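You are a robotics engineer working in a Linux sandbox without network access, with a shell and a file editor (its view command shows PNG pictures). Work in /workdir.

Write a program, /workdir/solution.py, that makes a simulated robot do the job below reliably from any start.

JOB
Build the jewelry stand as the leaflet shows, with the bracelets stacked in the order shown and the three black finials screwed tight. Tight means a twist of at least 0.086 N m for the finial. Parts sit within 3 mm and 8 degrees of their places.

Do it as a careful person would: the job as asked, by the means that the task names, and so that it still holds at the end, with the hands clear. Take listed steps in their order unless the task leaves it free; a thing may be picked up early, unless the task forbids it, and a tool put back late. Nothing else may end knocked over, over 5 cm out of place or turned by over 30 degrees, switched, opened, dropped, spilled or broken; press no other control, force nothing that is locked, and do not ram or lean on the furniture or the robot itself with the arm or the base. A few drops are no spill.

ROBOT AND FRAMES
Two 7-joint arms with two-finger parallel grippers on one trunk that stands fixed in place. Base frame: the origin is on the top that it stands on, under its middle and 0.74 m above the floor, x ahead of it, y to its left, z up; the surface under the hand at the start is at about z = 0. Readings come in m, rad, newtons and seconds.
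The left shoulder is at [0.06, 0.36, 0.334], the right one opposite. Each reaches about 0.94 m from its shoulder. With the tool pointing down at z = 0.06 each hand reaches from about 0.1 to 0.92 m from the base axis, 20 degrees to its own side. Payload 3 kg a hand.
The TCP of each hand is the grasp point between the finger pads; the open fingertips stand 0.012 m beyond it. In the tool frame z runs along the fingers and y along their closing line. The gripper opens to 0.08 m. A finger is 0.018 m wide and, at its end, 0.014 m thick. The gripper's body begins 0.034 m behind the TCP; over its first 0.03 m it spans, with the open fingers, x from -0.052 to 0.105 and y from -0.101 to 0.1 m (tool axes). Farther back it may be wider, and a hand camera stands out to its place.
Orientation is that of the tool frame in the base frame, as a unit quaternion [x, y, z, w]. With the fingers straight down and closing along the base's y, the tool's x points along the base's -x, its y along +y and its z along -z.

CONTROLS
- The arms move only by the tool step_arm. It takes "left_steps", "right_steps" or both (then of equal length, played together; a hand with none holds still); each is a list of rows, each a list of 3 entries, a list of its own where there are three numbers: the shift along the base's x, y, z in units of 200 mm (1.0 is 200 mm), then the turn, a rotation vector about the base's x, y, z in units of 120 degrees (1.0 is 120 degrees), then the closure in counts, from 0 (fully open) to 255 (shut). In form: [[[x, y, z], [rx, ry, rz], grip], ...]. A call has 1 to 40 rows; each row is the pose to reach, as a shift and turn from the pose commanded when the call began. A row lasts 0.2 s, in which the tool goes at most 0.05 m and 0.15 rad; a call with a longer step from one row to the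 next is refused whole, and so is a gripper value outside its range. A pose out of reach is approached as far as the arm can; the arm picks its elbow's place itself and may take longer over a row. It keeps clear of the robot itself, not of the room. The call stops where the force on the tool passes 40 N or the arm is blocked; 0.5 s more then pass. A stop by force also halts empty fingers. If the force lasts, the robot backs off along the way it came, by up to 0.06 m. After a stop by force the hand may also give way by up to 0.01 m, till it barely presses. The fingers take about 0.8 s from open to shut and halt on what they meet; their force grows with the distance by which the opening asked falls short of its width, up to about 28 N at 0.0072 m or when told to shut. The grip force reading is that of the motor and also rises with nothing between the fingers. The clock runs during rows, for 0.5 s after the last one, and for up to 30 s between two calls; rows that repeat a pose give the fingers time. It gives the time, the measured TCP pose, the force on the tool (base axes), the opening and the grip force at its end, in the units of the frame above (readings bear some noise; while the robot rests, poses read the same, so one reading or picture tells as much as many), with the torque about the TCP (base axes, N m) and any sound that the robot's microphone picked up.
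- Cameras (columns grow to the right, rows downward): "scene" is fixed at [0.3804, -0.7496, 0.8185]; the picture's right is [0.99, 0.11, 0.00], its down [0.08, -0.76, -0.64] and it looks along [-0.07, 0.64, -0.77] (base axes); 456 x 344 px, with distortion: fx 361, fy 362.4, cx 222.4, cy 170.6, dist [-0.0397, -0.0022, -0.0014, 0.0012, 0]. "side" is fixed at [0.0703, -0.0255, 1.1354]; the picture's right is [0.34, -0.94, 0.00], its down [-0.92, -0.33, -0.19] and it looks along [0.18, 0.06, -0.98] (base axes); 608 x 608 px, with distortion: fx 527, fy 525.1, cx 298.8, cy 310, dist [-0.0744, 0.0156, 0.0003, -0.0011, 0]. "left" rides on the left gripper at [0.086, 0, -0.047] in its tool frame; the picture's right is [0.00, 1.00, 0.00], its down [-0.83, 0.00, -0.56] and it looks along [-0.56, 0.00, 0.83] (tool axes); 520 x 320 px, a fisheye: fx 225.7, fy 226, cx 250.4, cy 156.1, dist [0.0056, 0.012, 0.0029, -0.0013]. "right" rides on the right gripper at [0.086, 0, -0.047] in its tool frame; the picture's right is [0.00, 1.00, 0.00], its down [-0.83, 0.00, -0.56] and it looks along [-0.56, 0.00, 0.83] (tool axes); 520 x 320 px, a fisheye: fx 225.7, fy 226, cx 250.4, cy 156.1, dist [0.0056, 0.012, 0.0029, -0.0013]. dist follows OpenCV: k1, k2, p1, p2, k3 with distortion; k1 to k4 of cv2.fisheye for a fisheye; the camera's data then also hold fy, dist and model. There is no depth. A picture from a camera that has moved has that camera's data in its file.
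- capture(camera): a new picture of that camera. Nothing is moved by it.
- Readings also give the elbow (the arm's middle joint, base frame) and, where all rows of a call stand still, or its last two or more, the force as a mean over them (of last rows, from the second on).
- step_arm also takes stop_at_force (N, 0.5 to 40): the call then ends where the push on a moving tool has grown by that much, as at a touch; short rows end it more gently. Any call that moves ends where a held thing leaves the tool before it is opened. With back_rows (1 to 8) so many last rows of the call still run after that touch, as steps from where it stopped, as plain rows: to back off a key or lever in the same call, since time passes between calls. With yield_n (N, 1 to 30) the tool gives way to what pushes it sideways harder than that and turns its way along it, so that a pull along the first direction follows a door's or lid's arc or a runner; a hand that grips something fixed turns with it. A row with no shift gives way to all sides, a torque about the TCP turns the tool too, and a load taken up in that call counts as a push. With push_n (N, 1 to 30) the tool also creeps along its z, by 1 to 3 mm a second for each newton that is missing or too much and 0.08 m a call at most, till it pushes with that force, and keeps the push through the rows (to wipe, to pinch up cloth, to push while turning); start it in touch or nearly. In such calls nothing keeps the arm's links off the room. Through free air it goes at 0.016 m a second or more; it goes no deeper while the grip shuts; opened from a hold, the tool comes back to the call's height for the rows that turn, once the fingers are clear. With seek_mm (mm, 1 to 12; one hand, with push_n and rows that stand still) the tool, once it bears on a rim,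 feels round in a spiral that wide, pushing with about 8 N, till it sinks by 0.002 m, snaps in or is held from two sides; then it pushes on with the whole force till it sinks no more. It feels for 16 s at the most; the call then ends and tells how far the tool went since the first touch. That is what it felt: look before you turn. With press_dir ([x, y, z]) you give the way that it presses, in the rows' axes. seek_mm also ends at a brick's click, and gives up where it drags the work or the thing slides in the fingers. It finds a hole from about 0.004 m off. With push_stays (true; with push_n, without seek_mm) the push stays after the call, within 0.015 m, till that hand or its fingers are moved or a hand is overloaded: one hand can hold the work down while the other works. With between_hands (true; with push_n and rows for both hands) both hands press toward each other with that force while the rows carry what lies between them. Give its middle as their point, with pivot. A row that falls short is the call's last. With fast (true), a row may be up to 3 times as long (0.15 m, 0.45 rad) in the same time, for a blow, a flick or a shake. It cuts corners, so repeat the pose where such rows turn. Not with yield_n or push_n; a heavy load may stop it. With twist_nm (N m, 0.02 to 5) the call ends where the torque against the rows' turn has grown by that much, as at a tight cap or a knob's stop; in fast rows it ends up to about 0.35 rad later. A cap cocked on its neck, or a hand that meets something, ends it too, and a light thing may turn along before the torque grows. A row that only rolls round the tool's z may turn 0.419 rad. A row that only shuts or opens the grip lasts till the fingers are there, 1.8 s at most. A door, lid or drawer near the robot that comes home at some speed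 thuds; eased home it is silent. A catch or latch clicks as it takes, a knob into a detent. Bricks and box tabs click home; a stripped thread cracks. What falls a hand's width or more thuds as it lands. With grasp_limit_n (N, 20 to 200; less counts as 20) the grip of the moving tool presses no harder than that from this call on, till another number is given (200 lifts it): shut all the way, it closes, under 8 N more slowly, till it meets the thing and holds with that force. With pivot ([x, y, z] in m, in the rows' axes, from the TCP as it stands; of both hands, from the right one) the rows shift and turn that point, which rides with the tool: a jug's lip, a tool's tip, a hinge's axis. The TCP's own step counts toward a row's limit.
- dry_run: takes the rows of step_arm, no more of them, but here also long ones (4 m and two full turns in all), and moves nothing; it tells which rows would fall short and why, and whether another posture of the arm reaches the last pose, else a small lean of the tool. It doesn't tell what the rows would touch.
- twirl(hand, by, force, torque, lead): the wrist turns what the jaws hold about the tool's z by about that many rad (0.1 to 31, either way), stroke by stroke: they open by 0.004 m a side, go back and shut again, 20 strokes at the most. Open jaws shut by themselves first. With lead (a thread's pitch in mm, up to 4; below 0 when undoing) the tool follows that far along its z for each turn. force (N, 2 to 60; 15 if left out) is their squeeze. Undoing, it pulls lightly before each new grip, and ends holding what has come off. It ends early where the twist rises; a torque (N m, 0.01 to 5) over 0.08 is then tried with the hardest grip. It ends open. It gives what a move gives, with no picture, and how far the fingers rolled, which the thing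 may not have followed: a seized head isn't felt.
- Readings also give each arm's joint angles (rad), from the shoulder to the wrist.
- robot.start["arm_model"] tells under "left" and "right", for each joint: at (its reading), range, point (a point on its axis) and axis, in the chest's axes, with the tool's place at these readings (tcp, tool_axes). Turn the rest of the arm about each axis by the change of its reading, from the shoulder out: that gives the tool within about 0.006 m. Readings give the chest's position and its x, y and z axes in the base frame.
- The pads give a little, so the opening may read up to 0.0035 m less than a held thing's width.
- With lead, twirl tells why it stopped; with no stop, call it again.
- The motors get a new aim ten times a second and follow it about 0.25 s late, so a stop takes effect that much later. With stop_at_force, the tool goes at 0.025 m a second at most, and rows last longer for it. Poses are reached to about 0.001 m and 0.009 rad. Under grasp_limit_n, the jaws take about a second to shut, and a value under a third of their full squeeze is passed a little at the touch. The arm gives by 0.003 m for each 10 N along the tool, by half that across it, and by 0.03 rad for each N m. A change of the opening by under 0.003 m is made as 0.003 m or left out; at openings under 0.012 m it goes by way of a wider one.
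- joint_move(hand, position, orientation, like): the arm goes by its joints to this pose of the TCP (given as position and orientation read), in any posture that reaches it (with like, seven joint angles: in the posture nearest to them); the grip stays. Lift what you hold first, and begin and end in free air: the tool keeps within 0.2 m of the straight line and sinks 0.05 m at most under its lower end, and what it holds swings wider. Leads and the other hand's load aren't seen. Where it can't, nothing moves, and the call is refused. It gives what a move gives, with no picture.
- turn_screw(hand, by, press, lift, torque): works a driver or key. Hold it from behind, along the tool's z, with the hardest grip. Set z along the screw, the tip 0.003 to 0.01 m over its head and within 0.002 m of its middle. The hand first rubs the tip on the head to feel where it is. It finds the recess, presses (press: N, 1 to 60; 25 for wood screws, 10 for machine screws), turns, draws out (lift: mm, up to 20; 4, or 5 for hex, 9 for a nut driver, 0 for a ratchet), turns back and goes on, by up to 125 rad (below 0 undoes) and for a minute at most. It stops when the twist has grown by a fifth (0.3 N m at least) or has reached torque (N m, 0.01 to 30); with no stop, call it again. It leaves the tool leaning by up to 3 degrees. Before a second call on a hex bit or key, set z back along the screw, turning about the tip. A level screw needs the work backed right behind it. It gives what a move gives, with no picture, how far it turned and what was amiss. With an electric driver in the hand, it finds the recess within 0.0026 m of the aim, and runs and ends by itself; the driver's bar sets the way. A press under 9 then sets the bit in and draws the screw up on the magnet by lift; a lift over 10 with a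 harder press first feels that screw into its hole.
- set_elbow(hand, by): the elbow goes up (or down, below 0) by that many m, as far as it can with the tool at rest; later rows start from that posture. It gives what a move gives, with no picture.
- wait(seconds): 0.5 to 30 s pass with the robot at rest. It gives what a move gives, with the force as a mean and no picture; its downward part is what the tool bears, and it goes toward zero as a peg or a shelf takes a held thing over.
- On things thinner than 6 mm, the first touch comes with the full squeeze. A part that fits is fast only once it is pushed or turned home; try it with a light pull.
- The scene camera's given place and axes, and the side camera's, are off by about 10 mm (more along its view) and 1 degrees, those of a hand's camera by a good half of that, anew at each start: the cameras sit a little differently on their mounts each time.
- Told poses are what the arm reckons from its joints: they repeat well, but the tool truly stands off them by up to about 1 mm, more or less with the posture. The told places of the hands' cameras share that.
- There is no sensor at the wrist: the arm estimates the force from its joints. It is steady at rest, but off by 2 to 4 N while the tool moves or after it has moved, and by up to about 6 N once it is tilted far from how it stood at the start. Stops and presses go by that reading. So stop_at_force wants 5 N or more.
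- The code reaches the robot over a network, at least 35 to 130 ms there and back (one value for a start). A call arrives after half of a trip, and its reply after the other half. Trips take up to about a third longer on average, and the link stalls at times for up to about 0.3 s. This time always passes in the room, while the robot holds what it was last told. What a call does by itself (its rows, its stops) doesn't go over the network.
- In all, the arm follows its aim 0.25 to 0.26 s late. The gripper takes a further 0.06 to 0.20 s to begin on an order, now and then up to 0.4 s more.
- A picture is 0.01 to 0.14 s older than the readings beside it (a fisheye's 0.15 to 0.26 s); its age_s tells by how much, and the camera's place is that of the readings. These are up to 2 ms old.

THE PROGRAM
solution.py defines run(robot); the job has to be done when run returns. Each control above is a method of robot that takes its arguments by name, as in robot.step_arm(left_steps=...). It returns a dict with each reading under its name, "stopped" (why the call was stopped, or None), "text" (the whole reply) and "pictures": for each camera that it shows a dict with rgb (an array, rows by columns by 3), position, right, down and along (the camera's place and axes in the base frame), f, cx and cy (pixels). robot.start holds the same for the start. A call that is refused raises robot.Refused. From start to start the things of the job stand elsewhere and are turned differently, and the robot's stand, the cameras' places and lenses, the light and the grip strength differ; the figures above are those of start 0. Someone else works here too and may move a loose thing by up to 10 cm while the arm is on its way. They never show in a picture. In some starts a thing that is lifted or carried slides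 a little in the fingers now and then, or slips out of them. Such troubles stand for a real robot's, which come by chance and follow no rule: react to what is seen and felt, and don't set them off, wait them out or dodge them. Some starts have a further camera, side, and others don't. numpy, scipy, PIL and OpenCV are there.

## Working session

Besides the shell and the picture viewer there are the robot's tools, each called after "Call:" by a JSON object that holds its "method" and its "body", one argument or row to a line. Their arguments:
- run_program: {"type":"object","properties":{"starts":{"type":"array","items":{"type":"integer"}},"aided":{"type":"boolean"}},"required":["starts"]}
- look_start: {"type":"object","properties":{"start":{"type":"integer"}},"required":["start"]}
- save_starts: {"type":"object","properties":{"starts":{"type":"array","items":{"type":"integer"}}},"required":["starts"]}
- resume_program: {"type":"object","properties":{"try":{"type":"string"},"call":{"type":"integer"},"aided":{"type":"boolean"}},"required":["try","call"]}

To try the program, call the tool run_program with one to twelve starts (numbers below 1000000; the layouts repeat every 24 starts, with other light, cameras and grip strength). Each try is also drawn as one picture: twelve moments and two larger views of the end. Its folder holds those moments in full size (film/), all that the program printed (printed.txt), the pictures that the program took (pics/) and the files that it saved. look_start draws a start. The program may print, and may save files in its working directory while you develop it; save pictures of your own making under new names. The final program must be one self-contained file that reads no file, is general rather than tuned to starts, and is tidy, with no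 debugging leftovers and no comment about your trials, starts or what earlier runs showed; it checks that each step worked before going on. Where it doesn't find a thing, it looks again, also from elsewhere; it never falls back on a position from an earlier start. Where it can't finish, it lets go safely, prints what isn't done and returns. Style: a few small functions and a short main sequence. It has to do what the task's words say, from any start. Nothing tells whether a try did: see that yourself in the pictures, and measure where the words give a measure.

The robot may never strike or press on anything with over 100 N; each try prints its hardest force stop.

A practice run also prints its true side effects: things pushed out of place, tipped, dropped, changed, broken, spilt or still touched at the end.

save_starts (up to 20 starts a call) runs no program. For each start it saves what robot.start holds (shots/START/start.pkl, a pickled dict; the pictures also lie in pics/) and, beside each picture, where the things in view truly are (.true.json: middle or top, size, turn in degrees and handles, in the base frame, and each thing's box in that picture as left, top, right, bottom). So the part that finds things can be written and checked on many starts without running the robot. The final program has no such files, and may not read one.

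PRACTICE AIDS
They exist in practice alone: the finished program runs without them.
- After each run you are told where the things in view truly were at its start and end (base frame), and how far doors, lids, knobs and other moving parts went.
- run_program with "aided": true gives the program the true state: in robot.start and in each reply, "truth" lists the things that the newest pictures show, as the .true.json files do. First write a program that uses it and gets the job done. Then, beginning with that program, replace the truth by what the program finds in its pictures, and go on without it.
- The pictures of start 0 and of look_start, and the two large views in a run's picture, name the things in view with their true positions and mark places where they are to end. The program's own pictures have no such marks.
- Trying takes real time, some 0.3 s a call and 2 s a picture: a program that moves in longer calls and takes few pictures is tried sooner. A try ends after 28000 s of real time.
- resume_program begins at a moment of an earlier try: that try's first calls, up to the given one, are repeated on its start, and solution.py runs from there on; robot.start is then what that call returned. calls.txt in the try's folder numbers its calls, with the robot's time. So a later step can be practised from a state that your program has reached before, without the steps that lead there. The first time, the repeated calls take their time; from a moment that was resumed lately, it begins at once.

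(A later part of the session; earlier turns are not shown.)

```bash
cd /workdir && cat src/00_head.py src/40_arm.py src/70_handling.py
```

```text
"""Builds the jewelry stand as its leaflet shows, guided by the two hand cameras."""
from contextlib import suppress
from dataclasses import dataclass
from itertools import islice, product

import cv2
import numpy as np
from scipy.optimize import linear_sum_assignment
from scipy.sparse.csgraph import dijkstra
from scipy.spatial import ConvexHull, cKDTree
from scipy.spatial.transform import Rotation

MM, DEG = 0.001, np.pi / 180
X, Y, Z = np.eye(3)
CHANCE = np.random.default_rng(0)


class Trouble(Exception):
    """A step did not work out."""


class Refusal(Trouble):
    """The robot would not make a move."""


class Slip(Trouble):
    """A part has left the fingers."""


# ------------------------------------------------------------------ poses (4 x 4 matrices)

def shift(*xyz):
    pose = np.eye(4)
    pose[:3, 3] = np.ravel(xyz)
    return pose


def turn(rotvec):
    pose = np.eye(4)
    pose[:3, :3] = cv2.Rodrigues(np.asarray(rotvec, float))[0]
    return pose


def inv(pose):
    return np.linalg.inv(pose)


def place(pose):
    return pose[..., :3, 3]


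def carried(pose, points):
    return points @ pose[:3, :3].T + pose[:3, 3]


def turn_between(a, b):
    return Rotation.from_matrix(b[:3, :3] @ a[:3, :3].T).as_rotvec()


def nudged(pose, step):
    """The pose shifted by step[:3] and turned about its own origin by step[3:]."""
    out = turn(step[3:]) @ pose
    out[:3, 3] = place(pose) + step[:3]
    return out


def step_between(a, b):
    return np.r_[place(b) - place(a), turn_between(a, b)]


def spin(angle):
    """The step that only turns about the vertical."""
    return np.r_[0, 0, 0, angle * Z]


def norm(v):
    return np.linalg.norm(v, axis=-1)


def unit(v):
    return v / (norm(v)[..., None] + 1e-12)


def heading(pose):
    return np.arctan2(pose[1, 0], pose[0, 0])


def lean(pose):
    return np.arccos(np.clip(pose[2, 2], -1, 1))


def downward(yaw, pitch=0.0):
    """The tool pointing down; a positive pitch raises its camera's side."""
    return turn(yaw * Z) @ turn((np.pi + pitch) * Y)


# ------------------------------------------------------------------ one arm

WIDE = 0.08
# The hand as boxes in the tool's frame (mm): low and high x, y and z.
HAND_BOXES = [(-24, 24, -103, 103, -45, -33.5), (-33, 33, -105, 105, -104, -42), (-54, -30, -19, 19, -84, -42.5),
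              (30, 85, -12, 12, -99, -62), (76, 106, -20, 20, -75, -47), (85, 116, -20, 20, -87, -59),
              (-45, 45, -45, 45, -160, -96), (-72, -20, -72, 72, -155, -118), (-8, 8, -97, 97, -125, -104)]
FINGER_BOXES = [(-9, 9, 0, 14, -8, 12), (-10.5, 10.5, 0, 21, -20, -5), (-11, 11, 0, 27, -36, -18)]
# The links as balls: the joint that they ride on, their middle and their radius (mm).
LINK_BALLS = [(1, 0, 60, 0, 75), (1, 0, -60, 0, 75), (1, 0, 0, 110, 75), (1, 0, 0, 210, 70),
              (3, 0, 50, 0, 72), (3, 0, -50, 0, 72), (3, -82, 0, 100, 70), (3, -82, 0, 190, 75), (3, -82, 0, 280, 90),
              (4, 0, 55, 0, 62), (4, 0, -55, 0, 62), (6, 0, 0, -35, 58), (6, 0, 0, 40, 55)]
HAND_BALLS = [(6, 0, y, 140, 55) for y in (-70, 0, 70)] + [(6, 90, 0, 140, 45), (6, 0, 0, 190, 60)]
BALLS = LINK_BALLS + HAND_BALLS


def hand_boxes(opening):
    """The hand's boxes as low and high corners."""
    hand, finger = (np.reshape(boxes, (-1, 3, 2)).transpose(0, 2, 1) * MM for boxes in (HAND_BOXES, FINGER_BOXES))
    finger = finger + opening / 2 * Y
    return np.sort(np.r_[hand, finger, finger * [1, -1, 1]], axis=1)


def hand_corners(opening):
    return hand_boxes(opening)[:, list(product((0, 1), repeat=3)), range(3)].reshape(-1, 3)


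class Arm:
    """The controls and readings of one arm, and what it holds."""

    def __init__(self, robot, name):
        self.robot, self.name = robot, name
        self.linkage = Linkage(robot.start["arm_model"][name], robot.start["chest position"])
        self.closure, self.load, self.well_held = 0, None, False
        self.gripped = self.hold = None  # the load's pose in the hand, as it was gripped and as last seen
        self.read(robot.start)
        self.hover = self.tool
        eye = np.eye(4)
        eye[:3] = np.transpose([robot.start["pictures"][name][key] for key in ("right", "down", "along", "position")])
        self.mount = inv(self.tool) @ eye

    def read(self, reply):
        self.tool = shift(reply[f"{self.name}_position"])
        self.tool[:3, :3] = Rotation.from_quat(reply[f"{self.name}_orientation"]).as_matrix()
        self.joints = np.array(reply[f"{self.name}_joint angles"])
        self.force = np.array(reply[f"{self.name}_ft_force"])
        self.opening = reply[f"{self.name}_gripper_width"]
        if self.load:
            self.load.pose = self.tool @ self.hold

    def call(self, control, **arguments):
        try:
            reply = getattr(self.robot, control)(**arguments)
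        except self.robot.Refused as refusal:
            raise Refusal(f"{control} was refused: {refusal}")
        self.read(reply)
        if self.load and self.opening < 0.4 * self.load.kind.width * MM:
            lost, self.load = self.load, None
            lost.pose, lost.fallen = shift((MAT_TOP * MM - lost.skin[:, 2].min()) * Z) @ lost.pose, True
            raise Slip(f"the {lost.kind.name} slipped out of the fingers")
        return reply

    def steps(self, steps, openings=None, **options):
        rows = []
        for i, step in enumerate(steps):
            if openings:
                self.closure = int(np.clip(255 * (1 - openings[i] / WIDE), 0, 255))
            rows.append([(step[:3] / 0.2).tolist(), (step[3:] / (120 * DEG)).tolist(), self.closure])
        return self.call("step_arm", **{f"{self.name}_steps": rows}, **options)

    def slide(self, tool, pace=0.02, **options):
        """Go straight to a pose, by so many metres a row."""
        step = step_between(self.tool, tool)
        count = min(40, int(max(norm(step[:3]) / pace, norm(step[3:]) / 0.12)) + 1)
        return self.steps([step * (i + 1) / count for i in range(count)], **options)

    def swing(self, posture):
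        tool = self.linkage.frames(posture)[2][0]
        self.call("joint_move", hand=self.name, position=place(tool).tolist(), like=posture.tolist(),
                  orientation=Rotation.from_matrix(tool[:3, :3]).as_quat().tolist())

    def is_at(self, tool):
        return norm(place(tool - self.tool)) < 6 * MM and norm(turn_between(self.tool, tool)) < 2 * DEG

    def grip(self, opening):
        self.steps([np.zeros(6)], [opening])

    def look(self):
        self.call("wait", seconds=0.5)
        return View(self, self.robot.capture(camera=self.name)["pictures"][self.name], self.tool, self.opening)

    def balls(self, postures, table):
        """The middles of the balls in each posture, and their radii."""
        axes, origins, _ = self.linkage.frames(postures)
        middles = [origins[joint] + axes[joint] @ np.multiply(middle, MM) for joint, *middle, _ in table]
        return np.stack(middles, axis=1), np.array(table)[:, 4] * MM


# ------------------------------------------------------------------ taking and putting down

DETOUR = 6.0  # the cost of putting a part down once more on its way
DEEPER = 3 * MM  # how much lower the hand grips a finial to screw it down
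STROKES = 1.5, 1.0, 0.6  # the turns by which it may do so
SHOVE = 8 * MM  # the steps in which a push is thought through
EASING = 38 * MM  # how far back the leaflet may be slid
TIPPING = 0.05  # the opening with which a bar is tipped over
PITCHES = np.array([0, 12, -12, 22, -22, -29, 33, 44]) * DEG
SKEWS = np.array([0, 20, -20, 40, -40, 55, -55]) * DEG


@dataclass
class Grasp:
    cost: float
    tool: np.ndarray
    hover: np.ndarray
    hold: np.ndarray
    opening: float
    exact: bool


@dataclass
class Shove:
    """A push with a fingertip: where it starts, its way, and the pose in which it leaves the part."""
    tool: np.ndarray
    opening: float
    push: np.ndarray
    pose: np.ndarray


def handles(part):
    """(cost, spot, yaw, skew) for the places to pinch a part; the pinch turns it by the skew."""
    kind, pose = part.kind, part.pose
    along = pose[:3, 0 if kind.turns == 2 or lean(pose) < 12 * DEG else 2]
    yaw = np.arctan2(along[1], along[0])
    height = kind.grip * MM if lean(pose) < 12 * DEG or kind.turns == 4 else kind.shape.middle[2]
    if kind.turns == 2:
        for off, skew, k in product((0, 0.026, -0.026, 0.05, -0.05), SKEWS, range(2)):
            spot = carried(pose, np.array([off, 0, 0.005])) + (kind.grip * MM - 0.005) * Z * (lean(pose) < 1)
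            yield 40 * abs(off) + 4 * abs(skew), spot, yaw + k * np.pi + skew, skew
    elif part.toppled:
        for share, skew, k in product((1, 0.7, 0.45, 0.2), SKEWS, range(2)):
            yield 6 * (1 - share) + 16 * abs(skew), carried(pose, share * height * Z), yaw + k * np.pi + skew, skew
    else:
        for angle in np.arange(kind.turns) * 2 * np.pi / kind.turns:
            across = abs(np.sin(lean(pose)) * np.sin(angle))
            if across < 0.45 or kind.small:
                yield 6 * across, carried(pose, height * Z), yaw + angle, 0


def pinched(tool, skin):
    """Where on their way the two pads meet a part."""
    x, y, _ = carried(inv(tool), skin).T
    y = y[abs(x) <= max(0.012, abs(x).min())]
    return np.array([y.min(), y.max()])


def grasp_at(bench, part, handle, pitch, variation):
    """The way to take a part by a handle, if the fingers get a hold there."""
    (cost, spot, yaw, skew), kind = handle, part.kind
    aside, up, turned, tipped, slant, roll = variation * [0.006 * (1 + (kind.turns == 2)), 0.012, 0.17, 0.1, 0.6, 0.35]
    skew, pitch = skew + turned * (kind.turns != ROUND), pitch + tipped
    roll = (roll - roll.clip(-0.1, 0.1)) * kind.small
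    tool = shift(spot + abs(up) * (kind.turns != 2) * Z) @ downward(yaw + turned, pitch)
    tool = tool @ shift(aside * X) @ turn(roll * X)
    sides = pinched(tool, part.skin)
    tool, opening = tool @ shift(sides.mean() * Y), min(WIDE, np.ptp(sides) + 0.01)
    squeezed = shift(place(tool)) @ turn(skew * Z + roll * tool[:3, 0]) @ shift(-place(tool)) @ part.pose
    if kind.turns == 4:  # the pads turn a post till they lie on its faces
        askew = np.arctan2(*tool[:3, 1] @ squeezed[:3, 1::-1])
        squeezed = squeezed @ turn(((askew + np.pi / 4) % (np.pi / 2) - np.pi / 4) * Z)
    squeezed = shift(-pinched(tool, carried(squeezed, kind.shape.skin)).mean() * tool[:3, 1]) @ squeezed
    across = np.linspace(-1, 1, 19) * (opening / 2 + 0.016)
    tips = carried(tool, np.array(list(product((-0.01, 0, 0.01), across, [0.012]))))
    raised = max(0, (bench.ground(tips) - tips[:, 2]).max() + 1.6 * MM)
    tool = shift(raised * Z) @ tool
    held, palm = carried(inv(tool) @ squeezed, kind.shape.skin), hand_boxes(WIDE)[:len(HAND_BOXES), :, None]
    bite = 0.012 - held[abs(held[:, 0]) < 0.008, 2].min(initial=1)
    if kind.turns == ROUND and lean(part.pose) > 1:  # the fingertips must get down to a round part's axis
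        bite = min(bite, 0.015 - carried(inv(tool), spot)[2])
    if bite < 4 * MM or ((held > palm[:, 0]) & (held < palm[:, 1])).all(-1).any():
        return None
    back = unit((-tool[:3, 2] if abs(pitch) > 20 * DEG else Z) + slant * tool[:3, 0])
    back = Z if kind.turns == 4 and not part.toppled else back
    flat = kind.turns == 4 or lean(part.pose) < (0.5 if kind.small else 12) * DEG
    exact = flat and not (roll or abs(skew) > 0.2 or kind.turns == 2 and (cost or aside))
    cost += 4 * abs(pitch) + 150 * raised + 3 * ramp(bite, 8 * MM, 5 * MM) + norm(variation) + DETOUR * (not exact)
    cost += bench.whim * CHANCE.random()
    return Grasp(cost, tool, shift(0.055 * back) @ tool, inv(tool) @ squeezed, opening, exact)


def lifting_gap(room, part, grasp):
    """The room that a part has to spare while it is pinched and lifted."""
    wedged = min(3 * MM, room.body_gap(part) - 1.5 * MM)
    return min(room.body_gap(Body(part.shape, (grasp.tool + share * (grasp.hover - grasp.tool)) @ grasp.hold))
               - (wedged if share < 1 else 5 * MM) for share in np.linspace(0, 1, 5))


def grasps(room, part, cramped):
    """The regular grasps on a part or, where it is cramped, variations bred to leave the hand more room."""
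    def rated(way, variation):
        grasp = grasp_at(room.bench, part, *way, variation)
        if not (grasp and cramped):
            return -1, way, variation, grasp
        gap = min(room.hand_gap(grasp.tool + share * (grasp.hover - grasp.tool), grasp.opening, True) - share * 3.5 * MM
                  for share in (0, 0.5, 1))
        gap = min(gap, 2 * MM + 3 * lifting_gap(room, part, grasp))
        return gap - (gap > -0.015 and room.posture_for(grasp.hover, grasp.tool)[1] is None), way, variation, grasp

    pitches = np.r_[PITCHES, [1, -0.8, -1] if part.toppled and part.middle[2] > 0.04 else []]
    pool = [rated(way, np.zeros(6)) for way in product(handles(part), pitches)]
    for count in (40, 20, 10, 10, 10) * cramped:
        pool = sorted(pool, key=lambda entry: -entry[0])[:count]
        pool += [rated(way, CHANCE.normal(variation, 0.1 + count / 80).clip(-1, 1))
                 for _, way, variation, _ in pool * (160 // count)]
    return [(grasp.cost, grasp) for *_, grasp in pool if grasp]


def approach(room, tool, hover, opening):
    """(cost, posture) for hovering so that the hand can go straight in to a pose."""
    gap = room.hand_gap(tool, opening, True)
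    for share in (0.2, 0.55):
        gap = min(gap, room.hand_gap(tool + share * (hover - tool), opening, True)) if gap > 1.5 * MM else 0
    if gap < 1.5 * MM or room.hand_gap(hover, opening) < 5 * MM:
        return RULED_OUT
    strain, posture = room.posture_for(hover, tool)
    return strain + 1.5 * ramp(gap, 12 * MM, 0), posture


def widest_stroke(room, posture, tool):
    """How far the hand can turn to and fro about a finial that it has put on."""
    linkage, tool = room.arm.linkage, shift(-DEEPER * Z) @ tool
    posture = linkage.followed(posture, tool, 2)[-1]
    for stroke in STROKES:
        passed = np.concatenate([linkage.followed(posture, nudged(tool, spin(side * (stroke / 2 + 0.1))), 4)
                                 for side in (1, -1)])
        if (linkage.slack(passed).min() > 0.03 and room.link_gaps(passed).min() > 5 * MM
                and all(room.hand_gap(swept, 0.033) > 2 * MM for swept in linkage.frames(passed)[2])):
            return stroke
    return 0


def plan_put(room, kind, hold, poses, rise, screwing=False):
    """(cost, (pose, posture)) for bringing a held part down to the best of these poses."""
    def price(pose):
        tool = pose @ inv(hold)
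        cost, posture = approach(room, tool, shift(rise * Z) @ tool, min(WIDE, (kind.width + 10) * MM))
        if screwing and posture is not None:
            stroke = widest_stroke(room, posture, tool)
            cost += 3 * (1.5 - stroke) if stroke else np.inf
        return cost, (pose, posture)

    def averted(tool):
        return 1 + unit(place(tool) - room.arm.linkage.shoulder)[:2] @ tool[:2, 0]

    options = [(0.5 * averted(pose @ inv(hold)) + room.bench.whim * CHANCE.random(), pose) for pose in poses]
    return cheapest(options, price)


def ways_round(kind, pose):
    return [pose @ turn(2 * np.pi * k / kind.turns * Z) for k in range(kind.turns)]


def plan_seat(room, kind, hold, seat, leeway=0.0):
    """Like plan_put. A part that seems gripped a little too deep is allowed for by the sense of touch."""
    hold = hold @ shift(-(np.clip(kind.grip * MM - inv(hold)[2, 3], 0, 4 * MM) + leeway) * Z)
    poses = ways_round(kind, seat.pose @ turn(-heading(inv(hold)) * (kind.turns == ROUND) * Z))
    if kind.thread:
        poses = [pose for pose in poses if abs((pose @ inv(hold))[:3, 1] @ seat.pose[:3, 0]) < 0.55]
    return plan_put(room, kind, hold, poses, (kind.entry - seat.short + 25) * MM, kind.thread > 0)


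def resting(kind, hold):
    """The turn in which to put a held part down: as nearly upright as the hand can, or lying if it would topple."""
    def allowed(pitch):
        hand, part = (carried(downward(0, pitch), points)[:, 2].min()
                      for points in (hand_corners(WIDE), carried(hold, kind.shape.skin)))
        return PITCHES.min() <= pitch <= PITCHES.max() or hand > part + 3 * MM

    poses = [downward(0, pitch) @ hold for pitch in filter(allowed, np.arange(-38, 56) * DEG)]
    best = min(poses, key=lambda pose: abs(pose[2, 0]) if kind.turns == 2 else lean(pose))
    if kind.topple and lean(best) > 0.8 * kind.steady:
        return min(poses, key=lambda pose: abs(lean(pose) - kind.topple * DEG))
    return best


def plan_take(room, part, seat, cramped):
    """(cost, (grasp, posture over it, whether the part can go straight to its seat)) for the best grasp."""
    fitting = {}

    def price(grasp):
        cost, posture = approach(room, grasp.tool, grasp.hover, grasp.opening)
        if posture is None or lifting_gap(room, part, grasp) < 0:
            return RULED_OUT
        pitch = tuple(grasp.hold[[0, 2], 2].round(1))
        if grasp.exact and pitch not in fitting:
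            fitting[pitch] = plan_seat(room, part.kind, grasp.hold, seat)[0]
        if grasp.exact and fitting[pitch] < DETOUR:
            return cost + fitting[pitch], (grasp, posture, True)
        topple = 10 * lean(resting(part.kind, grasp.hold)) * (part.kind.turns != 2)
        return cost + DETOUR * (grasp.exact + part.moves) + topple, (grasp, posture, False)

    return cheapest(grasps(room, part, cramped), price)


def plan_tip(room, bar):
    """(shove, posture over its start) for tipping a rolled bar by a quarter turn. Off the mat it would only slide."""
    way = unit(np.cross(bar.pose[:3, 0], Z))
    way *= -1 if way @ bar.pose[:3, 2] > 0 else 1
    fallen, hub = Body(BAR, shift(0.016 * way) @ bar.pose), carried(bar.pose, BAR.solids[0].skin)
    ground = room.bench.ground(np.r_[bar.skin, fallen.skin])
    if abs(ground - MAT_TOP * MM).max() > MM or room.body_gap(fallen) < 5 * MM:
        return None
    start = np.r_[hub.mean(0)[:2], ground[0] + 0.016] + (TIPPING / 2 - 3 * MM + ((hub - hub.mean(0)) @ way).min()) * way
    push, pose = 0.018 * way + 0.015 * Z, shift(0.018 * way) @ room.bench.upright(bar)

    def price(tool):
        cost, posture = approach(room, tool, shift(0.055 * Z) @ tool, TIPPING)
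        clear = room.hand_gap(shift(push) @ tool, TIPPING) > 3 * MM
        return (cost, (Shove(tool, TIPPING, push, pose), posture)) if clear else RULED_OUT

    return cheapest([(4 * abs(pitch), shift(start) @ downward(heading(bar.pose) + yaw, pitch))
                     for yaw, pitch in product((0, np.pi), PITCHES[:3])], price)[1]


def pushed(shape, pose, spot, push, swing=1):
    """The pose in which a thing is left by a short push on a spot."""
    lever = (spot - carried(pose, shape.middle)) * [1, 1, 0]
    swung = swing * np.cross(lever, push) / (lever @ lever + shape.radius ** 2 / 3)
    return shift(spot + push) @ turn(swung) @ shift(-spot) @ pose


def shoved(room, part, spot, way):
    """The poses through which a part goes while a spot on it is pushed along, till it meets something head on."""
    def touches(pose):
        skin = carried(pose, part.shape.skin[::3])
        height, gap = skin[:, 2] - bench.ground(skin), room.tree.query(skin, distance_upper_bound=FAR)[0]
        behind = bench.leaflets[0].hides(bench.mat.middle + Z, skin)
        return np.mean((height < -3 * MM) | (gap < np.minimum(height, 2 * MM)) | behind)

    bench, pose = room.bench, part.pose
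    most = 1.2 * touches(pose) + 0.015
    while pose is not None and norm(turn_between(part.pose, pose)) < 1:
        yield pose
        tries = (pushed(part.shape, pose, spot, SHOVE * (way + np.cross(way, aside * Z)), swing)
                 for swing, aside in ((1, 0), (0, 0), (0, 0.08), (0, -0.08)))
        pose, spot = next((tried for tried in tries if touches(tried) < most), None), spot + SHOVE * way


def chance_shove(room, part):
    """A push on a part that is drawn by chance, often along the mat, and goes as far as there is room."""
    spot, opening = CHANCE.choice(part.skin), CHANCE.choice((0.014, WIDE))
    way = CHANCE.choice([unit((part.middle - spot) * [1, 1, 0]), CHANCE.choice((-1, 1)) * room.bench.mat.pose[:3, 1]])
    way = turn(CHANCE.normal() ** 3 / 4 * Z)[:3, :3] @ way
    lane = part.skin[abs(np.cross(part.skin - spot, way)[:, 2]) < 4 * MM]
    spot = lane[(lane @ way).argmin()]
    tool = downward(CHANCE.uniform(0, 2 * np.pi), CHANCE.uniform(PITCHES.min(), PITCHES.max()))
    tip = carried(tool, np.array(list(product((-0.009, 0.009), (opening / 2, opening / 2 + 0.014), (0.012, 0)))))
    start = spot - tip.mean(0) - (((tip - tip.mean(0)) @ way).max() + SHOVE) * way
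    start[2] = max(room.bench.ground(start + tip).max(), lane[:, 2].max() - 0.018) + 2 * MM - tip[:, 2].min()
    tool, shove = shift(start) @ tool, None
    if (start + tip)[:, 2].min() < lane[:, 2].max() - 3 * MM and room.hand_gap(tool, opening, True) > 2 * MM:
        for push, pose in zip(np.outer(range(1, 25), SHOVE * way), shoved(room, part, spot, way)):
            if room.hand_gap(shift(push) @ tool, opening, True) < 2 * MM:
                break
            shove = Shove(tool, opening, push, pose) if norm(push) > 3.5 * SHOVE else None
    return shove


def price_shove(room, shove):
    """(cost, (shove, posture)) for hovering so that the hand can go straight in to the start of a push."""
    tool = shove.tool
    for back in (Z, -tool[:3, 2], *(unit(Z + side * tool[:3, 0]) for side in (0.4, -0.4, 0.8, -0.8))):
        posture = approach(room, tool, shift(0.055 * back) @ tool, shove.opening)[1]
        if posture is not None and room.posture_for(tool, shift(shove.push) @ tool)[1] is not None:
            return 0, (shove, posture)
    return RULED_OUT


def plan_shove(room, part):
    """Like price_shove, for the push that leaves most room to grip a part."""
    def cramp(pose):
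        moved = Part(part.kind, pose)
        ways = product([handle for handle in handles(moved) if not handle[3]], PITCHES[[0, 3, 4]])
        tried = [grasp_at(room.bench, moved, *way, np.zeros(6)) for way in ways]
        gaps = [around.hand_gap(grasp.tool, grasp.opening, True) if grasp else -FAR for grasp in tried]
        return 3 - (min(max(gaps), 0.01) + np.mean(gaps)) / FAR + 0.05 * room.bench.whim * CHANCE.random()

    around, leaflet = Room(room.bench, room.arm, part, parked=True), room.bench.leaflets[0]
    shoves = list(islice(filter(None, (chance_shove(around, part) for _ in range(12000))), 100))
    print("  shoves", len(shoves), "cramp now %.2f" % cramp(part.pose))  # DEV
    options = [(cramp(shove.pose) - 3 * min(0.35, norm(carried(shove.pose, part.shape.middle) - leaflet.middle)), shove)
               for shove in shoves]
    return cheapest(options, lambda shove: price_shove(room, shove), 0)


def plan_easing(room, part):
    """Like price_shove, for sliding the leaflet back a little from a part that lies in front of it."""
    def price(shove):
        clear = around.hand_gap(shift(push) @ shove.tool, shove.opening) > 3 * MM
        return price_shove(room, shove) if clear else RULED_OUT

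    bench, leaflet, options = room.bench, room.bench.leaflets[0], []
    around, (ahead, along, _) = Room(bench, room.arm, leaflet, parked=True), carried(inv(leaflet.pose), part.middle)
    push = (EASING - norm(leaflet.middle - bench.leaflet_spot)) * leaflet.pose[:3, 0]
    if push[0] < 0.015 or not -0.12 < ahead < 0.08 or abs(along) > 0.26:
        return RULED_OUT
    for y, up, pitch in product(np.arange(-0.15, 0.16, 0.015), (0.1, 0.2, 0.35, 0.5), (-0.4, -0.6)):
        spot = carried(leaflet.pose, np.array([0.145 * up - 4 * MM, y, 0.005 + 0.26 * up]))
        tool = shift(spot) @ downward(heading(leaflet.pose), pitch) @ shift(0.009, 0, -0.012)
        shove = Shove(tool, 0.014, push, pushed(LEAFLET, leaflet.pose, spot, push - 4 * MM * unit(push)))
        options.append((10 * abs(y - 0.2 * along) + up, shove))
    return cheapest(options, price)


def stretch(arm, point):
    reach = norm((point - arm.linkage.shoulder)[:2])
    return 3 * reach + 25 * max(0, reach - 0.62)


def choose(bench, parts, seat, cramped=False):
    """The arm and the part that suit a seat best, and whether they get the part seated, or else on its foot."""
    def price(pair):
        arm, part = pair
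        cost, plan = plan_take(Room(bench, arm, part, parked=True), part, seat, cramped)
        rights = plan and part.toppled and not Part(part.kind, resting(part.kind, plan[0].hold)).toppled
        return cost, plan and (arm, part, plan[2] or rights)

    return cheapest([(2 * stretch(arm, part.middle) + stretch(arm, place(seat.pose)), (arm, part))
                     for arm, part in product(bench.arms, parts)], price)[1]


def free_spots(room, kind, hold):
    """(cost, poses) for the level, free spots near the arm where a held part could be put down."""
    bench, rest = room.bench, resting(kind, hold)
    rest[:3, 3] = 0
    rest = rest @ shift(-kind.shape.middle)
    hand = carried(rest @ inv(hold), hand_corners(WIDE))
    rest = shift(-min(carried(rest, kind.shape.skin)[:, 2].min(), hand[:, 2].min() - 1.2 * MM) * Z) @ rest
    for x, y in product(np.arange(-0.1, 0.11, 0.025), np.arange(-0.55, 0.56, 0.025)):
        spot = carried(bench.mat.pose, np.array([x, y, 0]))
        spot[2] = bench.ground(spot)
        reach, gap = norm((spot - room.arm.linkage.shoulder)[:2]), room.tree.query(spot)[0]
        if 0.3 < reach < 0.78 and gap > kind.width * MM / 2 + 0.018 and spot[2] < 0.01:
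            cramp = 3 * ramp(gap - kind.shape.radius, 0.06, -0.03) + 2 * ramp(reach, 0.35, 0.3) + 2 * (spot[2] == 0)
            yield (stretch(room.arm, spot) + cramp + bench.whim * CHANCE.random(),
                   [shift(spot) @ turn(k * np.pi / 6 * Z) @ rest for k in range(12)])


def plan_rest(room, kind, hold, seat):
    """(pose, posture) for putting a held part down where a hand can take it to its seat."""
    def roomy(pose):
        part = Part(kind, pose)
        return (room.bench.level_under(part, 0.008 + 0.014 * (lean(pose) > 0.2)) and room.body_gap(part) > 0.018
                and (not part.rolled or plan_tip(room, part)))

    def price(poses):
        cost, plan = plan_put(room, kind, hold, filter(roomy, poses), 0.04)
        if plan and seat:
            part = Part(kind, plan[0])
            onward = choose(room.bench, [part if part.toppled else Part(kind, room.bench.upright(part))], seat)
            cost += DETOUR * (not (onward and onward[2]))
        return cost, plan

    plan = cheapest(free_spots(room, kind, hold), price, 1.0)[1]
    if plan is None:
        raise Trouble(f"there is no free spot for the {kind.name}")
    return plan
```

```bash
cd /workdir && cat src/80_fit.py src/82_work.py src/90_main.py
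```

```text
# ------------------------------------------------------------------ the leaflet

@dataclass
class Seat:
    """Where a kind of part belongs, as a spot (mm) on the body that carries it."""
    kind: Kind
    carrier: Body
    spot: tuple
    short: float = 0  # how far over its place the part is let go

    @property
    def home(self):
        return self.carrier.pose @ shift(np.multiply(self.spot, MM))

    @property
    def pose(self):
        return self.home @ shift((self.short + self.kind.thread) * MM * Z)


def instructions(bench):
    """The leaflet's steps in their order, each as the seats that it fills."""
    def fitted(name):
        return next(part for part in bench.fitted if part.kind.name == name)

    yield [*(Seat(KINDS["cone"], bench.base, (*peg, MARBLE_TOP)) for peg in CONE_PEGS),
           Seat(KINDS["column"], bench.base, (*COLUMN_PEG, MARBLE_TOP)),
           Seat(KINDS["cup"], bench.base, (*RECESS, MARBLE_TOP - 6))]
    for level, colour in enumerate(BRACELET_ORDER):
        spot = (*COLUMN_PEG, MARBLE_TOP + 16 * level)
        yield [Seat(KINDS[f"{colour} bracelet"], bench.base, spot, short=max(0, 22 - 16 * level))]
    for size, socket in SOCKETS.items():
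        yield [Seat(KINDS[f"{size} post"], bench.base, (*socket, MARBLE_TOP))]
    for (name, depth), size in product((("bar", 19), ("finial", 9)), sorted(POST_LENGTHS, key=POST_LENGTHS.get)):
        yield [Seat(KINDS[name], fitted(f"{size} post"), (0, 0, POST_LENGTHS[size] - depth))]


# ------------------------------------------------------------------ the moves

TIGHT = 0.086  # N m
CENTRED = 1.8 * MM  # how far off the column's middle a bracelet is left alone while it lies on top
STILL_CENTRED = 2.3 * MM  # and at the end, when a push on it would drag the others along
THREAD = 6 * 2 * np.pi  # the turn that takes a finial down its stud
UNITS = np.array([MM] * 3 + [DEG] * 3)  # DEV


def fit_hold(arm, views):
    """Fit how the held part sits in the fingers, in which it may have slid or swung. Tells whether that shows."""
    def fitted(start, swing, handicap):
        body = Body(kind.shape, start @ arm.gripped)
        refine(body, views, [3, 2, 3, *swing], (), (7, 5, 3), axes=np.eye(4))
        fit = refine(body, views, [1.5, 1.5, 1.5, *swing], (), (3, 2, 1.5), axes=np.eye(4))
        return fit - handicap, body.pose if handicap else arm.gripped, body.pose

    kind = arm.load.kind
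    if kind.small:
        return True
    index, old = views[0].index, arm.gripped  # DEV
    views = [View(arm, view.picture, np.eye(4), view.opening) for view in views]
    fits = [fitted(shift(-slid * MM * arm.tool[2, :3]), [0.3, 0.7, 0.3], 0.06 * bool(slid))
            for slid in np.arange(0, kind.grip / 6 + 1, 3)]
    widest = 90 if kind.topple and fits[0][0] < 0.5 else 18
    fits += [fitted(turn(swung * DEG * Y), [3 if kind.width > 50 else 0.3, 3, 0.3], 0.2)
             for swung in range(-widest, widest + 1, 6)]
    fit, arm.gripped, arm.hold = max(fits, key=lambda f: f[0])
    arm.load.pose = arm.tool @ arm.hold
    print("  hold v%d fit %.2f alt %.2f w %.1f" % (index, fits[0][0], max(f[0] for f in fits[1:]), arm.opening / MM), step_between(old, arm.hold) / UNITS, "SLID" * int(fit > fits[0][0]))  # DEV
    return fit > 0.42 - 0.1 * arm.load.moves


def hover_over(bench, arm, part, posture, opening):
    """Go to a posture over a loose thing, and make sure that a part has not been moved meanwhile."""
    arm.grip(opening)
    Room(bench, arm).travel(posture)
    sure = evidence(Body(part.shape, part.pose), [arm.look()], [1, 1] + [0.1] * 4, (2, 2, 1.5), bench.besides(part))
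    print("  hover v%d sure %.2f" % (len(LOG) - 1, sure), "pitch %.0f" % (np.arcsin(arm.tool[2, 0]) / DEG))  # DEV
    if sure < 0.04 and part in bench.loose:
        raise Trouble(f"the {part.kind.name} has moved")


def lift(arm, hover):
    """Draw a gripped part back to where the hand hovered. If it catches, raise it a little first."""
    for _ in range(3):
        if not arm.slide(hover, 6 * MM, stop_at_force=9)["stopped"] or arm.is_at(hover):
            return
        print("  !! lift stopped", place(hover - arm.tool) / MM, arm.force)  # DEV
        arm.slide(shift(min(0.01, (hover - arm.tool)[2, 3]) * Z) @ arm.tool, 3 * MM, stop_at_force=15)
    caught, arm.load = arm.load, None
    raise Trouble(f"the {caught.kind.name} is caught on something")


def take(bench, arm, part, grasp, posture, direct):
    """Pick a loose part up, and see whether it is held so that it can go straight to its seat."""
    hover_over(bench, arm, part, posture, grasp.opening)
    touched = arm.slide(grasp.tool, 4 * MM, stop_at_force=12)["stopped"]
    if norm(place(arm.tool) - place(grasp.tool)) > (3 if touched or direct else 7) * MM:
        raise Trouble(f"the fingers met something on their way down to the {part.kind.name}")
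    arm.grip(0)
    print("  gripped", step_between(grasp.tool, arm.tool) / UNITS, arm.force, arm.opening, direct)  # DEV
    widest = grasp.opening - 2 * MM
    if part.rolled:  # a bar that the pinch tips over is held too weakly
        widest = np.ptp(pinched(inv(grasp.hold), BAR.skin)) + 3 * MM
    if norm(arm.force / [10, 10, 16]) > 1 or not 0.45 * part.kind.width * MM < arm.opening < widest:
        raise Trouble(f"the fingers missed the {part.kind.name}")
    hold = grasp.hold if arm.opening < (part.kind.width + 2) * MM else inv(grasp.tool) @ part.pose
    strayed = step_between(np.eye(4), inv(arm.tool) @ grasp.tool) * [1, 0, 1, 0, 1, 0]  # the pads undo the rest
    arm.load, arm.well_held = part, direct and arm.opening > 0.7 * part.kind.width * MM
    arm.gripped = arm.hold = nudged(np.eye(4), strayed) @ hold
    lift(arm, grasp.hover)
    arm.well_held &= fit_hold(arm, [arm.look()])


def let_go(arm):
    """Open the fingers if they are shut, and go back to where the hand last hovered."""
    arm.load = None
    if arm.closure == 255:
        arm.grip(min(WIDE, arm.opening + 0.011))
    arm.slide(arm.hover, 8 * MM)


def set_down(bench, arm, seat):
    """Put the held part down on a free spot, from where it can be taken better."""
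    part, room = arm.load, Room(bench, arm)
    pose, posture = plan_rest(room, part.kind, arm.hold, seat)
    tool = pose @ inv(arm.hold)
    room.travel(posture)
    fit_hold(arm, [arm.look()])
    arm.slide(shift(-MM * Z) @ tool, 2 * MM, stop_at_force=7)
    print("  set down", part.middle / MM, "lean %.0f" % (lean(part.pose) / DEG), (arm.tool - tool)[2, 3] / MM)  # DEV
    if (arm.tool - tool)[2, 3] > (6 + 10 * bench.whim) * MM:
        raise Trouble(f"something lies where the {part.kind.name} was to be put down")
    let_go(arm)
    part.moves += 1
    if lean(part.pose) < part.kind.steady:
        part.pose = bench.upright(part)
    if part.moves > 2:
        raise Trouble(f"the {part.kind.name} has been put down again and again")


def push(bench, arm, body, shove, posture):
    """Push a loose thing with a fingertip."""
    make_way(bench, arm)
    hover_over(bench, arm, body, posture, shove.opening)
    force = 14 if body in bench.leaflets else 8
    if not arm.slide(shove.tool, 4 * MM, stop_at_force=9)["stopped"]:
        if not arm.slide(shift(shove.push) @ shove.tool, 4 * MM, stop_at_force=force)["stopped"]:
            body.pose = shove.pose
        print("  pushed", body in bench.leaflets, shove.push / MM, place(arm.tool - shove.tool) / MM, arm.force)  # DEV
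        if shove.push[2] < MM:
            arm.slide(shove.tool, 8 * MM, stop_at_force=9)
    let_go(arm)


def make_room(bench, part):
    """Where no hand can grip a part, ease the leaflet away from it or else push the part itself."""
    for body, planner in ((bench.leaflets[0], plan_easing), (part, plan_shove)):
        plans = {arm: planner(Room(bench, arm, parked=True), part) for arm in bench.arms}
        arm = min(plans, key=lambda arm: plans[arm][0] + 0.1 * stretch(arm, part.middle))
        if plans[arm][1]:
            return push(bench, arm, body, *plans[arm][1])
    bench.forget(part)
    raise Trouble(f"the {part.kind.name} cannot be gripped where it lies")


def lower(arm, goal, pace):
    """Bring the held part in line with a pose, and then down to it or till it touches."""
    step = step_between(arm.load.pose, goal)
    if norm(step[3:]) > 0.8 * DEG:
        step = step_between(arm.tool, goal @ inv(arm.hold))
    else:
        step[3:] = 0
    lined_up = int(max(norm(step[:2]) / 0.005, norm(step[3:]) / 0.04)) + 1
    down = min(40 - lined_up, int(abs(step[2]) / pace) + 1)
    steps = [step * [1, 1, 0, 1, 1, 1] * k / lined_up for k in range(1, lined_up)]
    return arm.steps(steps + [step * [1, 1, (k + 1) / down, 1, 1, 1] for k in range(down)], stop_at_force=7)


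def seat_offset(bench, seat, views):
    """How well the views show a seat's carrier, and how far off its reckoned place they have the seat."""
    carrier = Body(seat.carrier.shape, seat.carrier.pose)
    doubt = [2, 2, 1, *LEVEL[1:], 0.2] if carrier.shape is BASE else [2, 2, *LEVEL, 1]
    fit = refine(carrier, views, doubt, (), (6, 4, 3, 2, 1.5), bench.besides(seat.carrier))
    offset = place(carrier.pose @ inv(seat.carrier.pose) @ seat.home - seat.home)
    print("  carrier fit %.2f" % fit, offset / MM, "v%d" % views[0].index)  # DEV
    return fit, (offset - (0.4 * offset).clip(-0.7 * MM, 0.7 * MM)) * (fit > 0.35)


def take_aim(bench, arm, seat):
    """Hover over a seat and view it from both sides of the held part. Gives the pose that the part must reach."""
    room, views = Room(bench, arm), []
    plan = plan_seat(room, seat.kind, arm.hold, seat)[1] or plan_seat(room, seat.kind, arm.hold, seat, MM)[1]
    if plan is None:
        return None
    room.travel(plan[1])
    for side in (1, -1):
        for aside, down in ((20, 10), (20, 0), (10, 0), (0, 0)):
            tool = shift(-down * MM * Z) @ arm.hover @ shift(side * aside * MM * Y)
            if room.gap(arm.linkage.followed(arm.joints, tool, 2)[-1]) > 6 * MM:
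                break
        arm.slide(tool, 0.01)
        views.append(arm.look())
    fit_hold(arm, views)
    fit, offset = seat_offset(bench, seat, views)
    if 0 < fit < 0.4 - 0.15 * bench.whim or norm(offset) > 7 * MM:
        raise Trouble(f"the seat of the {seat.kind.name} is not where it was")
    return shift(offset) @ plan[0]


def peck(arm, seat, goal):
    """Lower the held part to a pose or till it touches. Gives the height (mm) that is left."""
    kind = seat.kind
    lower(arm, shift((kind.snug - kind.thread + 6) * MM * Z) @ goal, 3 * MM)
    lower(arm, shift(-4 * MM * (not seat.short) * Z) @ goal, 1.2 * MM)
    print("  peck left %.1f" % ((arm.load.pose - goal)[2, 3] / MM), arm.force, step_between(goal, arm.load.pose) / UNITS)  # DEV
    return (arm.load.pose - goal)[2, 3] / MM


def put_in(bench, arm, seat):
    """Bring the held part into its seat, feeling round for it if need be. Tells whether that could be done."""
    def back_off(height):
        arm.slide(shift(height * MM * Z) @ arm.tool, 3 * MM)

    kind = seat.kind
    for ring in (1.2, 2.2):
        goal = take_aim(bench, arm, seat)
        if goal is None:
            return False
        lower(arm, shift((kind.entry + 10 - seat.short) * MM * Z) @ goal, 3 * MM)
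        entered = kind.snug / 2 + 1.5
        if kind.thread:  # a finial that has caught must not be lifted again, so first feel where the stud ends
            entered = peck(arm, seat, shift(6 * MM * arm.tool[:3, 1]) @ goal) - 2
            back_off(6)
        for aside in [0 * X] + [turn(angle * Z)[:3, 0] for angle in np.arange(0, 6, 1.5 / ring)]:
            left = peck(arm, seat, shift(ring * MM * aside) @ goal)
            if left < entered:
                arm.hover = shift((arm.hover - arm.tool)[2, 3] * Z) @ arm.tool
                return True
            back_off(6 + max(0, kind.snug - kind.thread - left))
            if left > kind.entry + 8:
                break
        arm.slide(arm.hover, 5 * MM)
    return False


def run_down(arm, start, stroke, wide):
    """Run a finial down its stud in strokes: back with the fingers open, and forth with them shut."""
    angles = np.r_[np.linspace(0, stroke, int(stroke / (0.14 if abs(start[2, 0]) > 0.1 else 0.38)) + 2), stroke]
    to_and_fro, openings = [spin(angle) for angle in np.r_[angles, stroke - angles]], np.repeat([wide, 0], len(angles))
    left, astray = int(THREAD / stroke), True
    while left:
        arm.grip(wide)
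        if astray:
            arm.slide(start)
        count = min(left, 40 // len(to_and_fro))
        left, astray = left - count, arm.steps(to_and_fro * count, list(openings) * count)["stopped"]
        if arm.opening < wide / 2 and not astray:
            raise Trouble("the finial is not on its stud")


def bears_twist(arm, middle, wide):
    """Turn a finial on a little. Tells whether it stopped the hand with well over the twist that makes it tight."""
    arm.grip(wide)
    for angle in (0.35, 0.25):
        arm.slide(nudged(middle, spin(angle)))
    arm.grip(0)
    stopped = arm.steps([spin(-0.05 * (k + 1)) for k in range(11)], twist_nm=3 * TIGHT)["stopped"]
    print("%.2f%s" % (0.25 - turn_between(middle, arm.tool)[2], "*" * ("torque" in str(stopped))), end=" ")  # DEV
    return "torque" in str(stopped)


def screw_tight(bench, arm, finial):
    """Screw a finial down, with the fingers keeping off the next bar. Tells whether it bore the twist twice running."""
    arm.load, finial.fallen, wide = None, True, (finial.kind.width + 7) * MM
    middle = downward(heading(arm.tool) + np.pi, np.arcsin(arm.tool[2, 0]) * (abs(arm.tool[2, 0]) > 0.1))
    middle[:3, 3] = place(finial.pose) + (finial.kind.grip * MM - DEEPER) * Z
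    stroke = widest_stroke(Room(bench, arm, finial), arm.joints, shift(DEEPER * Z) @ middle) or min(STROKES)
    run_down(arm, nudged(middle, spin(-stroke / 2)), stroke, wide)
    tight = any(bears_twist(arm, middle, wide) and bears_twist(arm, middle, wide) for _ in range(40))
    print("screw", stroke, "%.2f" % np.arcsin(middle[2, 0]))  # DEV
    arm.grip(wide)
    arm.slide(middle)
    return tight


def aligned(bench, view):
    """A view whose pose, which the arm reckons a little wrongly, is set right by where it shows the base."""
    base = Body(BASE, bench.base.pose)
    refine(base, [view], [2, 2, 2, 0.7, 0.7, 0.7], (), (6, 4, 3, 2, 1.5), bench.besides(bench.base))
    return View(view.arm, view.picture, bench.base.pose @ inv(base.pose) @ view.tool, view.opening)


def misfit(bench, part, views):
    """How far to the side of its place the views show a part, or None if they do not show it there."""
    def fitted(aside, widths):
        seen = Body(part.shape, shift(offset + aside) @ home)
        sure = evidence(seen, views, [3, 3, 0.7 + kind.thread, 1, 1, 5], widths, bench.besides(part))
        return sure, place(seen.pose - home) - offset

    kind, home = part.kind, part.seat.home
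    index = views[0].index  # DEV
    views = [aligned(bench, view) if kind.play else view for view in views]
    views[0].index = index  # DEV
    fit, offset = seat_offset(bench, part.seat, views)
    fits = [fitted(kind.play * MM * turn(angle * Z)[:3, 0], (3, 2, 1.5)) for angle in range(6) if kind.play]
    sure, off = max([fitted(0, (6, 4, 3, 2, 1.5)), *fits], key=lambda f: f[0])
    print("  seated v%d sure %.2f" % (views[0].index, sure), off / MM, tr(lambda t: norm(t["centre"] - part.middle) < 0.009))  # DEV
    proof = kind.proof / 4 if part in bench.fitted else kind.proof  # others may cover most of it by now
    return off * [1, 1, 0] if fit > 0.35 and sure > proof and norm(off) < 7 * MM else None


def check_seat(bench, arm, part):
    """See a part in its place, from where the hand is or else from where nothing hides it."""
    if misfit(bench, part, [arm.look()]) is None and misfit(bench, part, look_closely(bench, arm, part)) is None:
        raise Trouble(f"the {part.kind.name} does not sit in its place")


def reach_for(bench, part, options, opening):
    """Bring a hand down to the best of these (cost, tool) poses at a fitted part. Gives its arm."""
    def price(option):
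        room, tool = option
        cost, posture = approach(room, tool, shift(0.045 * Z) @ tool, opening)
        return cost, (room.arm, tool, posture)

    rooms = [Room(bench, arm, part, parked=True) for arm in bench.arms]
    plan = cheapest([(cost + stretch(room.arm, part.middle) + bench.whim * CHANCE.random(), (room, tool))
                     for room, (cost, tool) in product(rooms, options)], price)[1]
    if plan is None:
        raise Trouble(f"the fitted {part.kind.name} is out of reach")
    arm, tool, posture = plan
    make_way(bench, arm)
    arm.grip(opening)
    Room(bench, arm).travel(posture)
    if arm.slide(tool, 3 * MM, stop_at_force=9)["stopped"]:
        let_go(arm)
        raise Trouble(f"the fingers met something on their way down to the fitted {part.kind.name}")
    return arm


def centre(bench, bracelet, tolerance):
    """A bracelet has much play on the column; the fingertips push it to the middle."""
    def beside(angle, pitch):
        return (shift(place(home) + 0.011 * Z) @ turn(angle * Z) @ shift((bracelet.kind.width / 2 + 7) * MM * X)
                @ downward(np.pi * (pitch < 0), pitch) @ shift(-0.009 * np.sign(pitch), 0, -0.012))

    home = bracelet.seat.home
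    arm = min(bench.arms, key=lambda arm: stretch(arm, place(home)) + bench.whim * CHANCE.random())
    for _ in range(3):
        make_way(bench, arm)
        off = misfit(bench, bracelet, look_closely(bench, arm, bracelet))
        if off is None:
            break
        if norm(off) < tolerance:
            return
        options = [(4 * abs(aside) + abs(pitch), beside(np.arctan2(off[1], off[0]) + aside, pitch))
                   for aside, pitch in product(np.arange(-5, 6) * 0.2, PITCHES[1:6])]
        arm = reach_for(bench, bracelet, options, 0.014)
        start = arm.tool
        arm.slide(shift(7.5 * MM * unit(place(home - start) * [1, 1, 0])) @ start, 1.5 * MM, stop_at_force=7)
        arm.slide(start, 4 * MM)
        let_go(arm)
    raise Trouble(f"the {bracelet.kind.name} does not show in the middle of the column")


def square_up(bench, bar):
    """Screwing drags a bar round within its play; a pinch on one of its arms turns it back in line."""
    arm = reach_for(bench, bar, [(4 * abs(pitch), bar.pose @ shift(off, 0, 0.012) @ downward(yaw, pitch))
                                 for off, yaw, pitch in product((0.035, -0.035), (0, np.pi), PITCHES)], 0.034)
    arm.grip(0)
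    in_line = 7 * MM < arm.opening < 10.5 * MM
    print("  pinch", arm.opening, arm.force)  # DEV
    let_go(arm)
    if not in_line:
        raise Trouble("a bar does not come in line with the base")


def pick_out(bench, seat):
    """The arm and the part to go for next. What has fallen on the base comes first."""
    parts = [part for part in bench.loose if part.kind is seat.kind]
    if not parts:
        raise Trouble(f"no {seat.kind.name} is in sight")
    for some, cramped in product((list(filter(bench.on_base, parts)), parts), (False, True)):
        choice = choose(bench, some, seat, cramped)
        if choice:
            return choice[:2]
    return min(bench.arms, key=lambda arm: stretch(arm, parts[0].middle) + bench.whim * CHANCE.random()), parts[0]


def fetch(bench, seat):
    """Pick up a part for a seat and give the arm that holds it, or else bring one into a better position."""
    arm, part = pick_out(bench, seat)
    print(seat.kind.name, arm.name, part.middle / MM)  # DEV
    make_way(bench, arm)
    inspect(bench, arm, part)
    room = Room(bench, arm, part)
    plan = part.rolled and plan_tip(room, part)
    if plan:
        return push(bench, arm, part, *plan)
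    plan = plan_take(room, part, seat, False)[1] or plan_take(room, part, seat, True)[1]
    if plan:
        take(bench, arm, part, *plan)
    elif not choose(bench, [part], seat, True):
        make_room(bench, part)
    return arm if arm.load else None


def advance(bench, seat):
    """Bring a part to a seat, or into a better position for that. Tells whether the seat is filled."""
    kind = seat.kind
    arm = next((arm for arm in bench.arms if arm.load), None) or fetch(bench, seat)
    if arm is None:
        return False
    part = arm.load
    make_way(bench, arm)
    try:
        if not (arm.well_held and put_in(bench, arm, seat)):
            set_down(bench, arm, seat)
            return False
    except Trouble:
        if arm.load or norm((part.middle - place(seat.home))[:2]) > 5 * MM:
            raise
        part.pose = seat.pose  # it slipped right over its seat and may have dropped in
    tight = kind.thread and screw_tight(bench, arm, part)
    let_go(arm)
    part.pose, part.seat = seat.home, seat
    if not tight:
        check_seat(bench, arm, part)
    bench.loose.remove(part)
    bench.fitted.append(part)
    if kind.thread and not tight:
        print(f"Not done: the finial on the {seat.carrier.kind.name} did not come tight.")
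    if kind.play:
        with suppress(Trouble):  # it is checked again at the end
            persist(bench, centre, part, CENTRED)
    return True


def draw_back(bench):
    for arm in bench.arms:
        if arm.load:
            arm.slide(arm.hover, 4 * MM)
        else:
            let_go(arm)


def recover(bench):
    """Get the hands clear, and find the base and the loose parts anew."""
    draw_back(bench)
    views = look_around(bench)
    follow_base(bench, views)
    follow_leaflet(bench, views)
    take_stock(bench, views)


def fill(bench, seats):
    """Fill the seats of one step; one that gives trouble waits till the others have had their turn."""
    bench.whim, troubled = 0, False
    for _ in range(12 + 3 * len(seats)):
        try:
            if troubled:
                recover(bench)
            troubled = False
            if advance(bench, seats[0]):
                seats.pop(0)
        except Trouble as trouble:
            print(f"Trying again: {trouble}.")
            bench.whim, troubled = bench.whim + 0.7, True
            if not (isinstance(trouble, Slip) or any(arm.load for arm in bench.arms)):
                seats.append(seats.pop(0))
        if not seats:
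            return
    raise Trouble(f"the {seats[0].kind.name} could not be fitted")


# ------------------------------------------------------------------ the job

def build(bench):
    get_bearings(bench)
    for seats in instructions(bench):
        fill(bench, seats)
    for part in bench.fitted:
        if part.kind.play:
            attempt(bench, centre, part, STILL_CENTRED)
        elif part.shape is BAR:
            attempt(bench, square_up, part)


def stand_clear(bench):
    """Put down what is still held, and take both hands out of the way."""
    draw_back(bench)
    for arm in bench.arms:
        if arm.load:
            set_down(bench, arm, None)
    for arm in bench.arms:
        make_way(bench, arm)


def run(robot):
    bench = Bench(robot)
    try:
        build(bench)
    except Trouble as trouble:
        left = [name for name, kind in KINDS.items() if sum(part.kind is kind for part in bench.fitted) < kind.count]
        print(f"Not done: {trouble}. Still to be fitted: {', '.join(left) or 'nothing'}.")
    if bench.base:
        attempt(bench, stand_clear)
```

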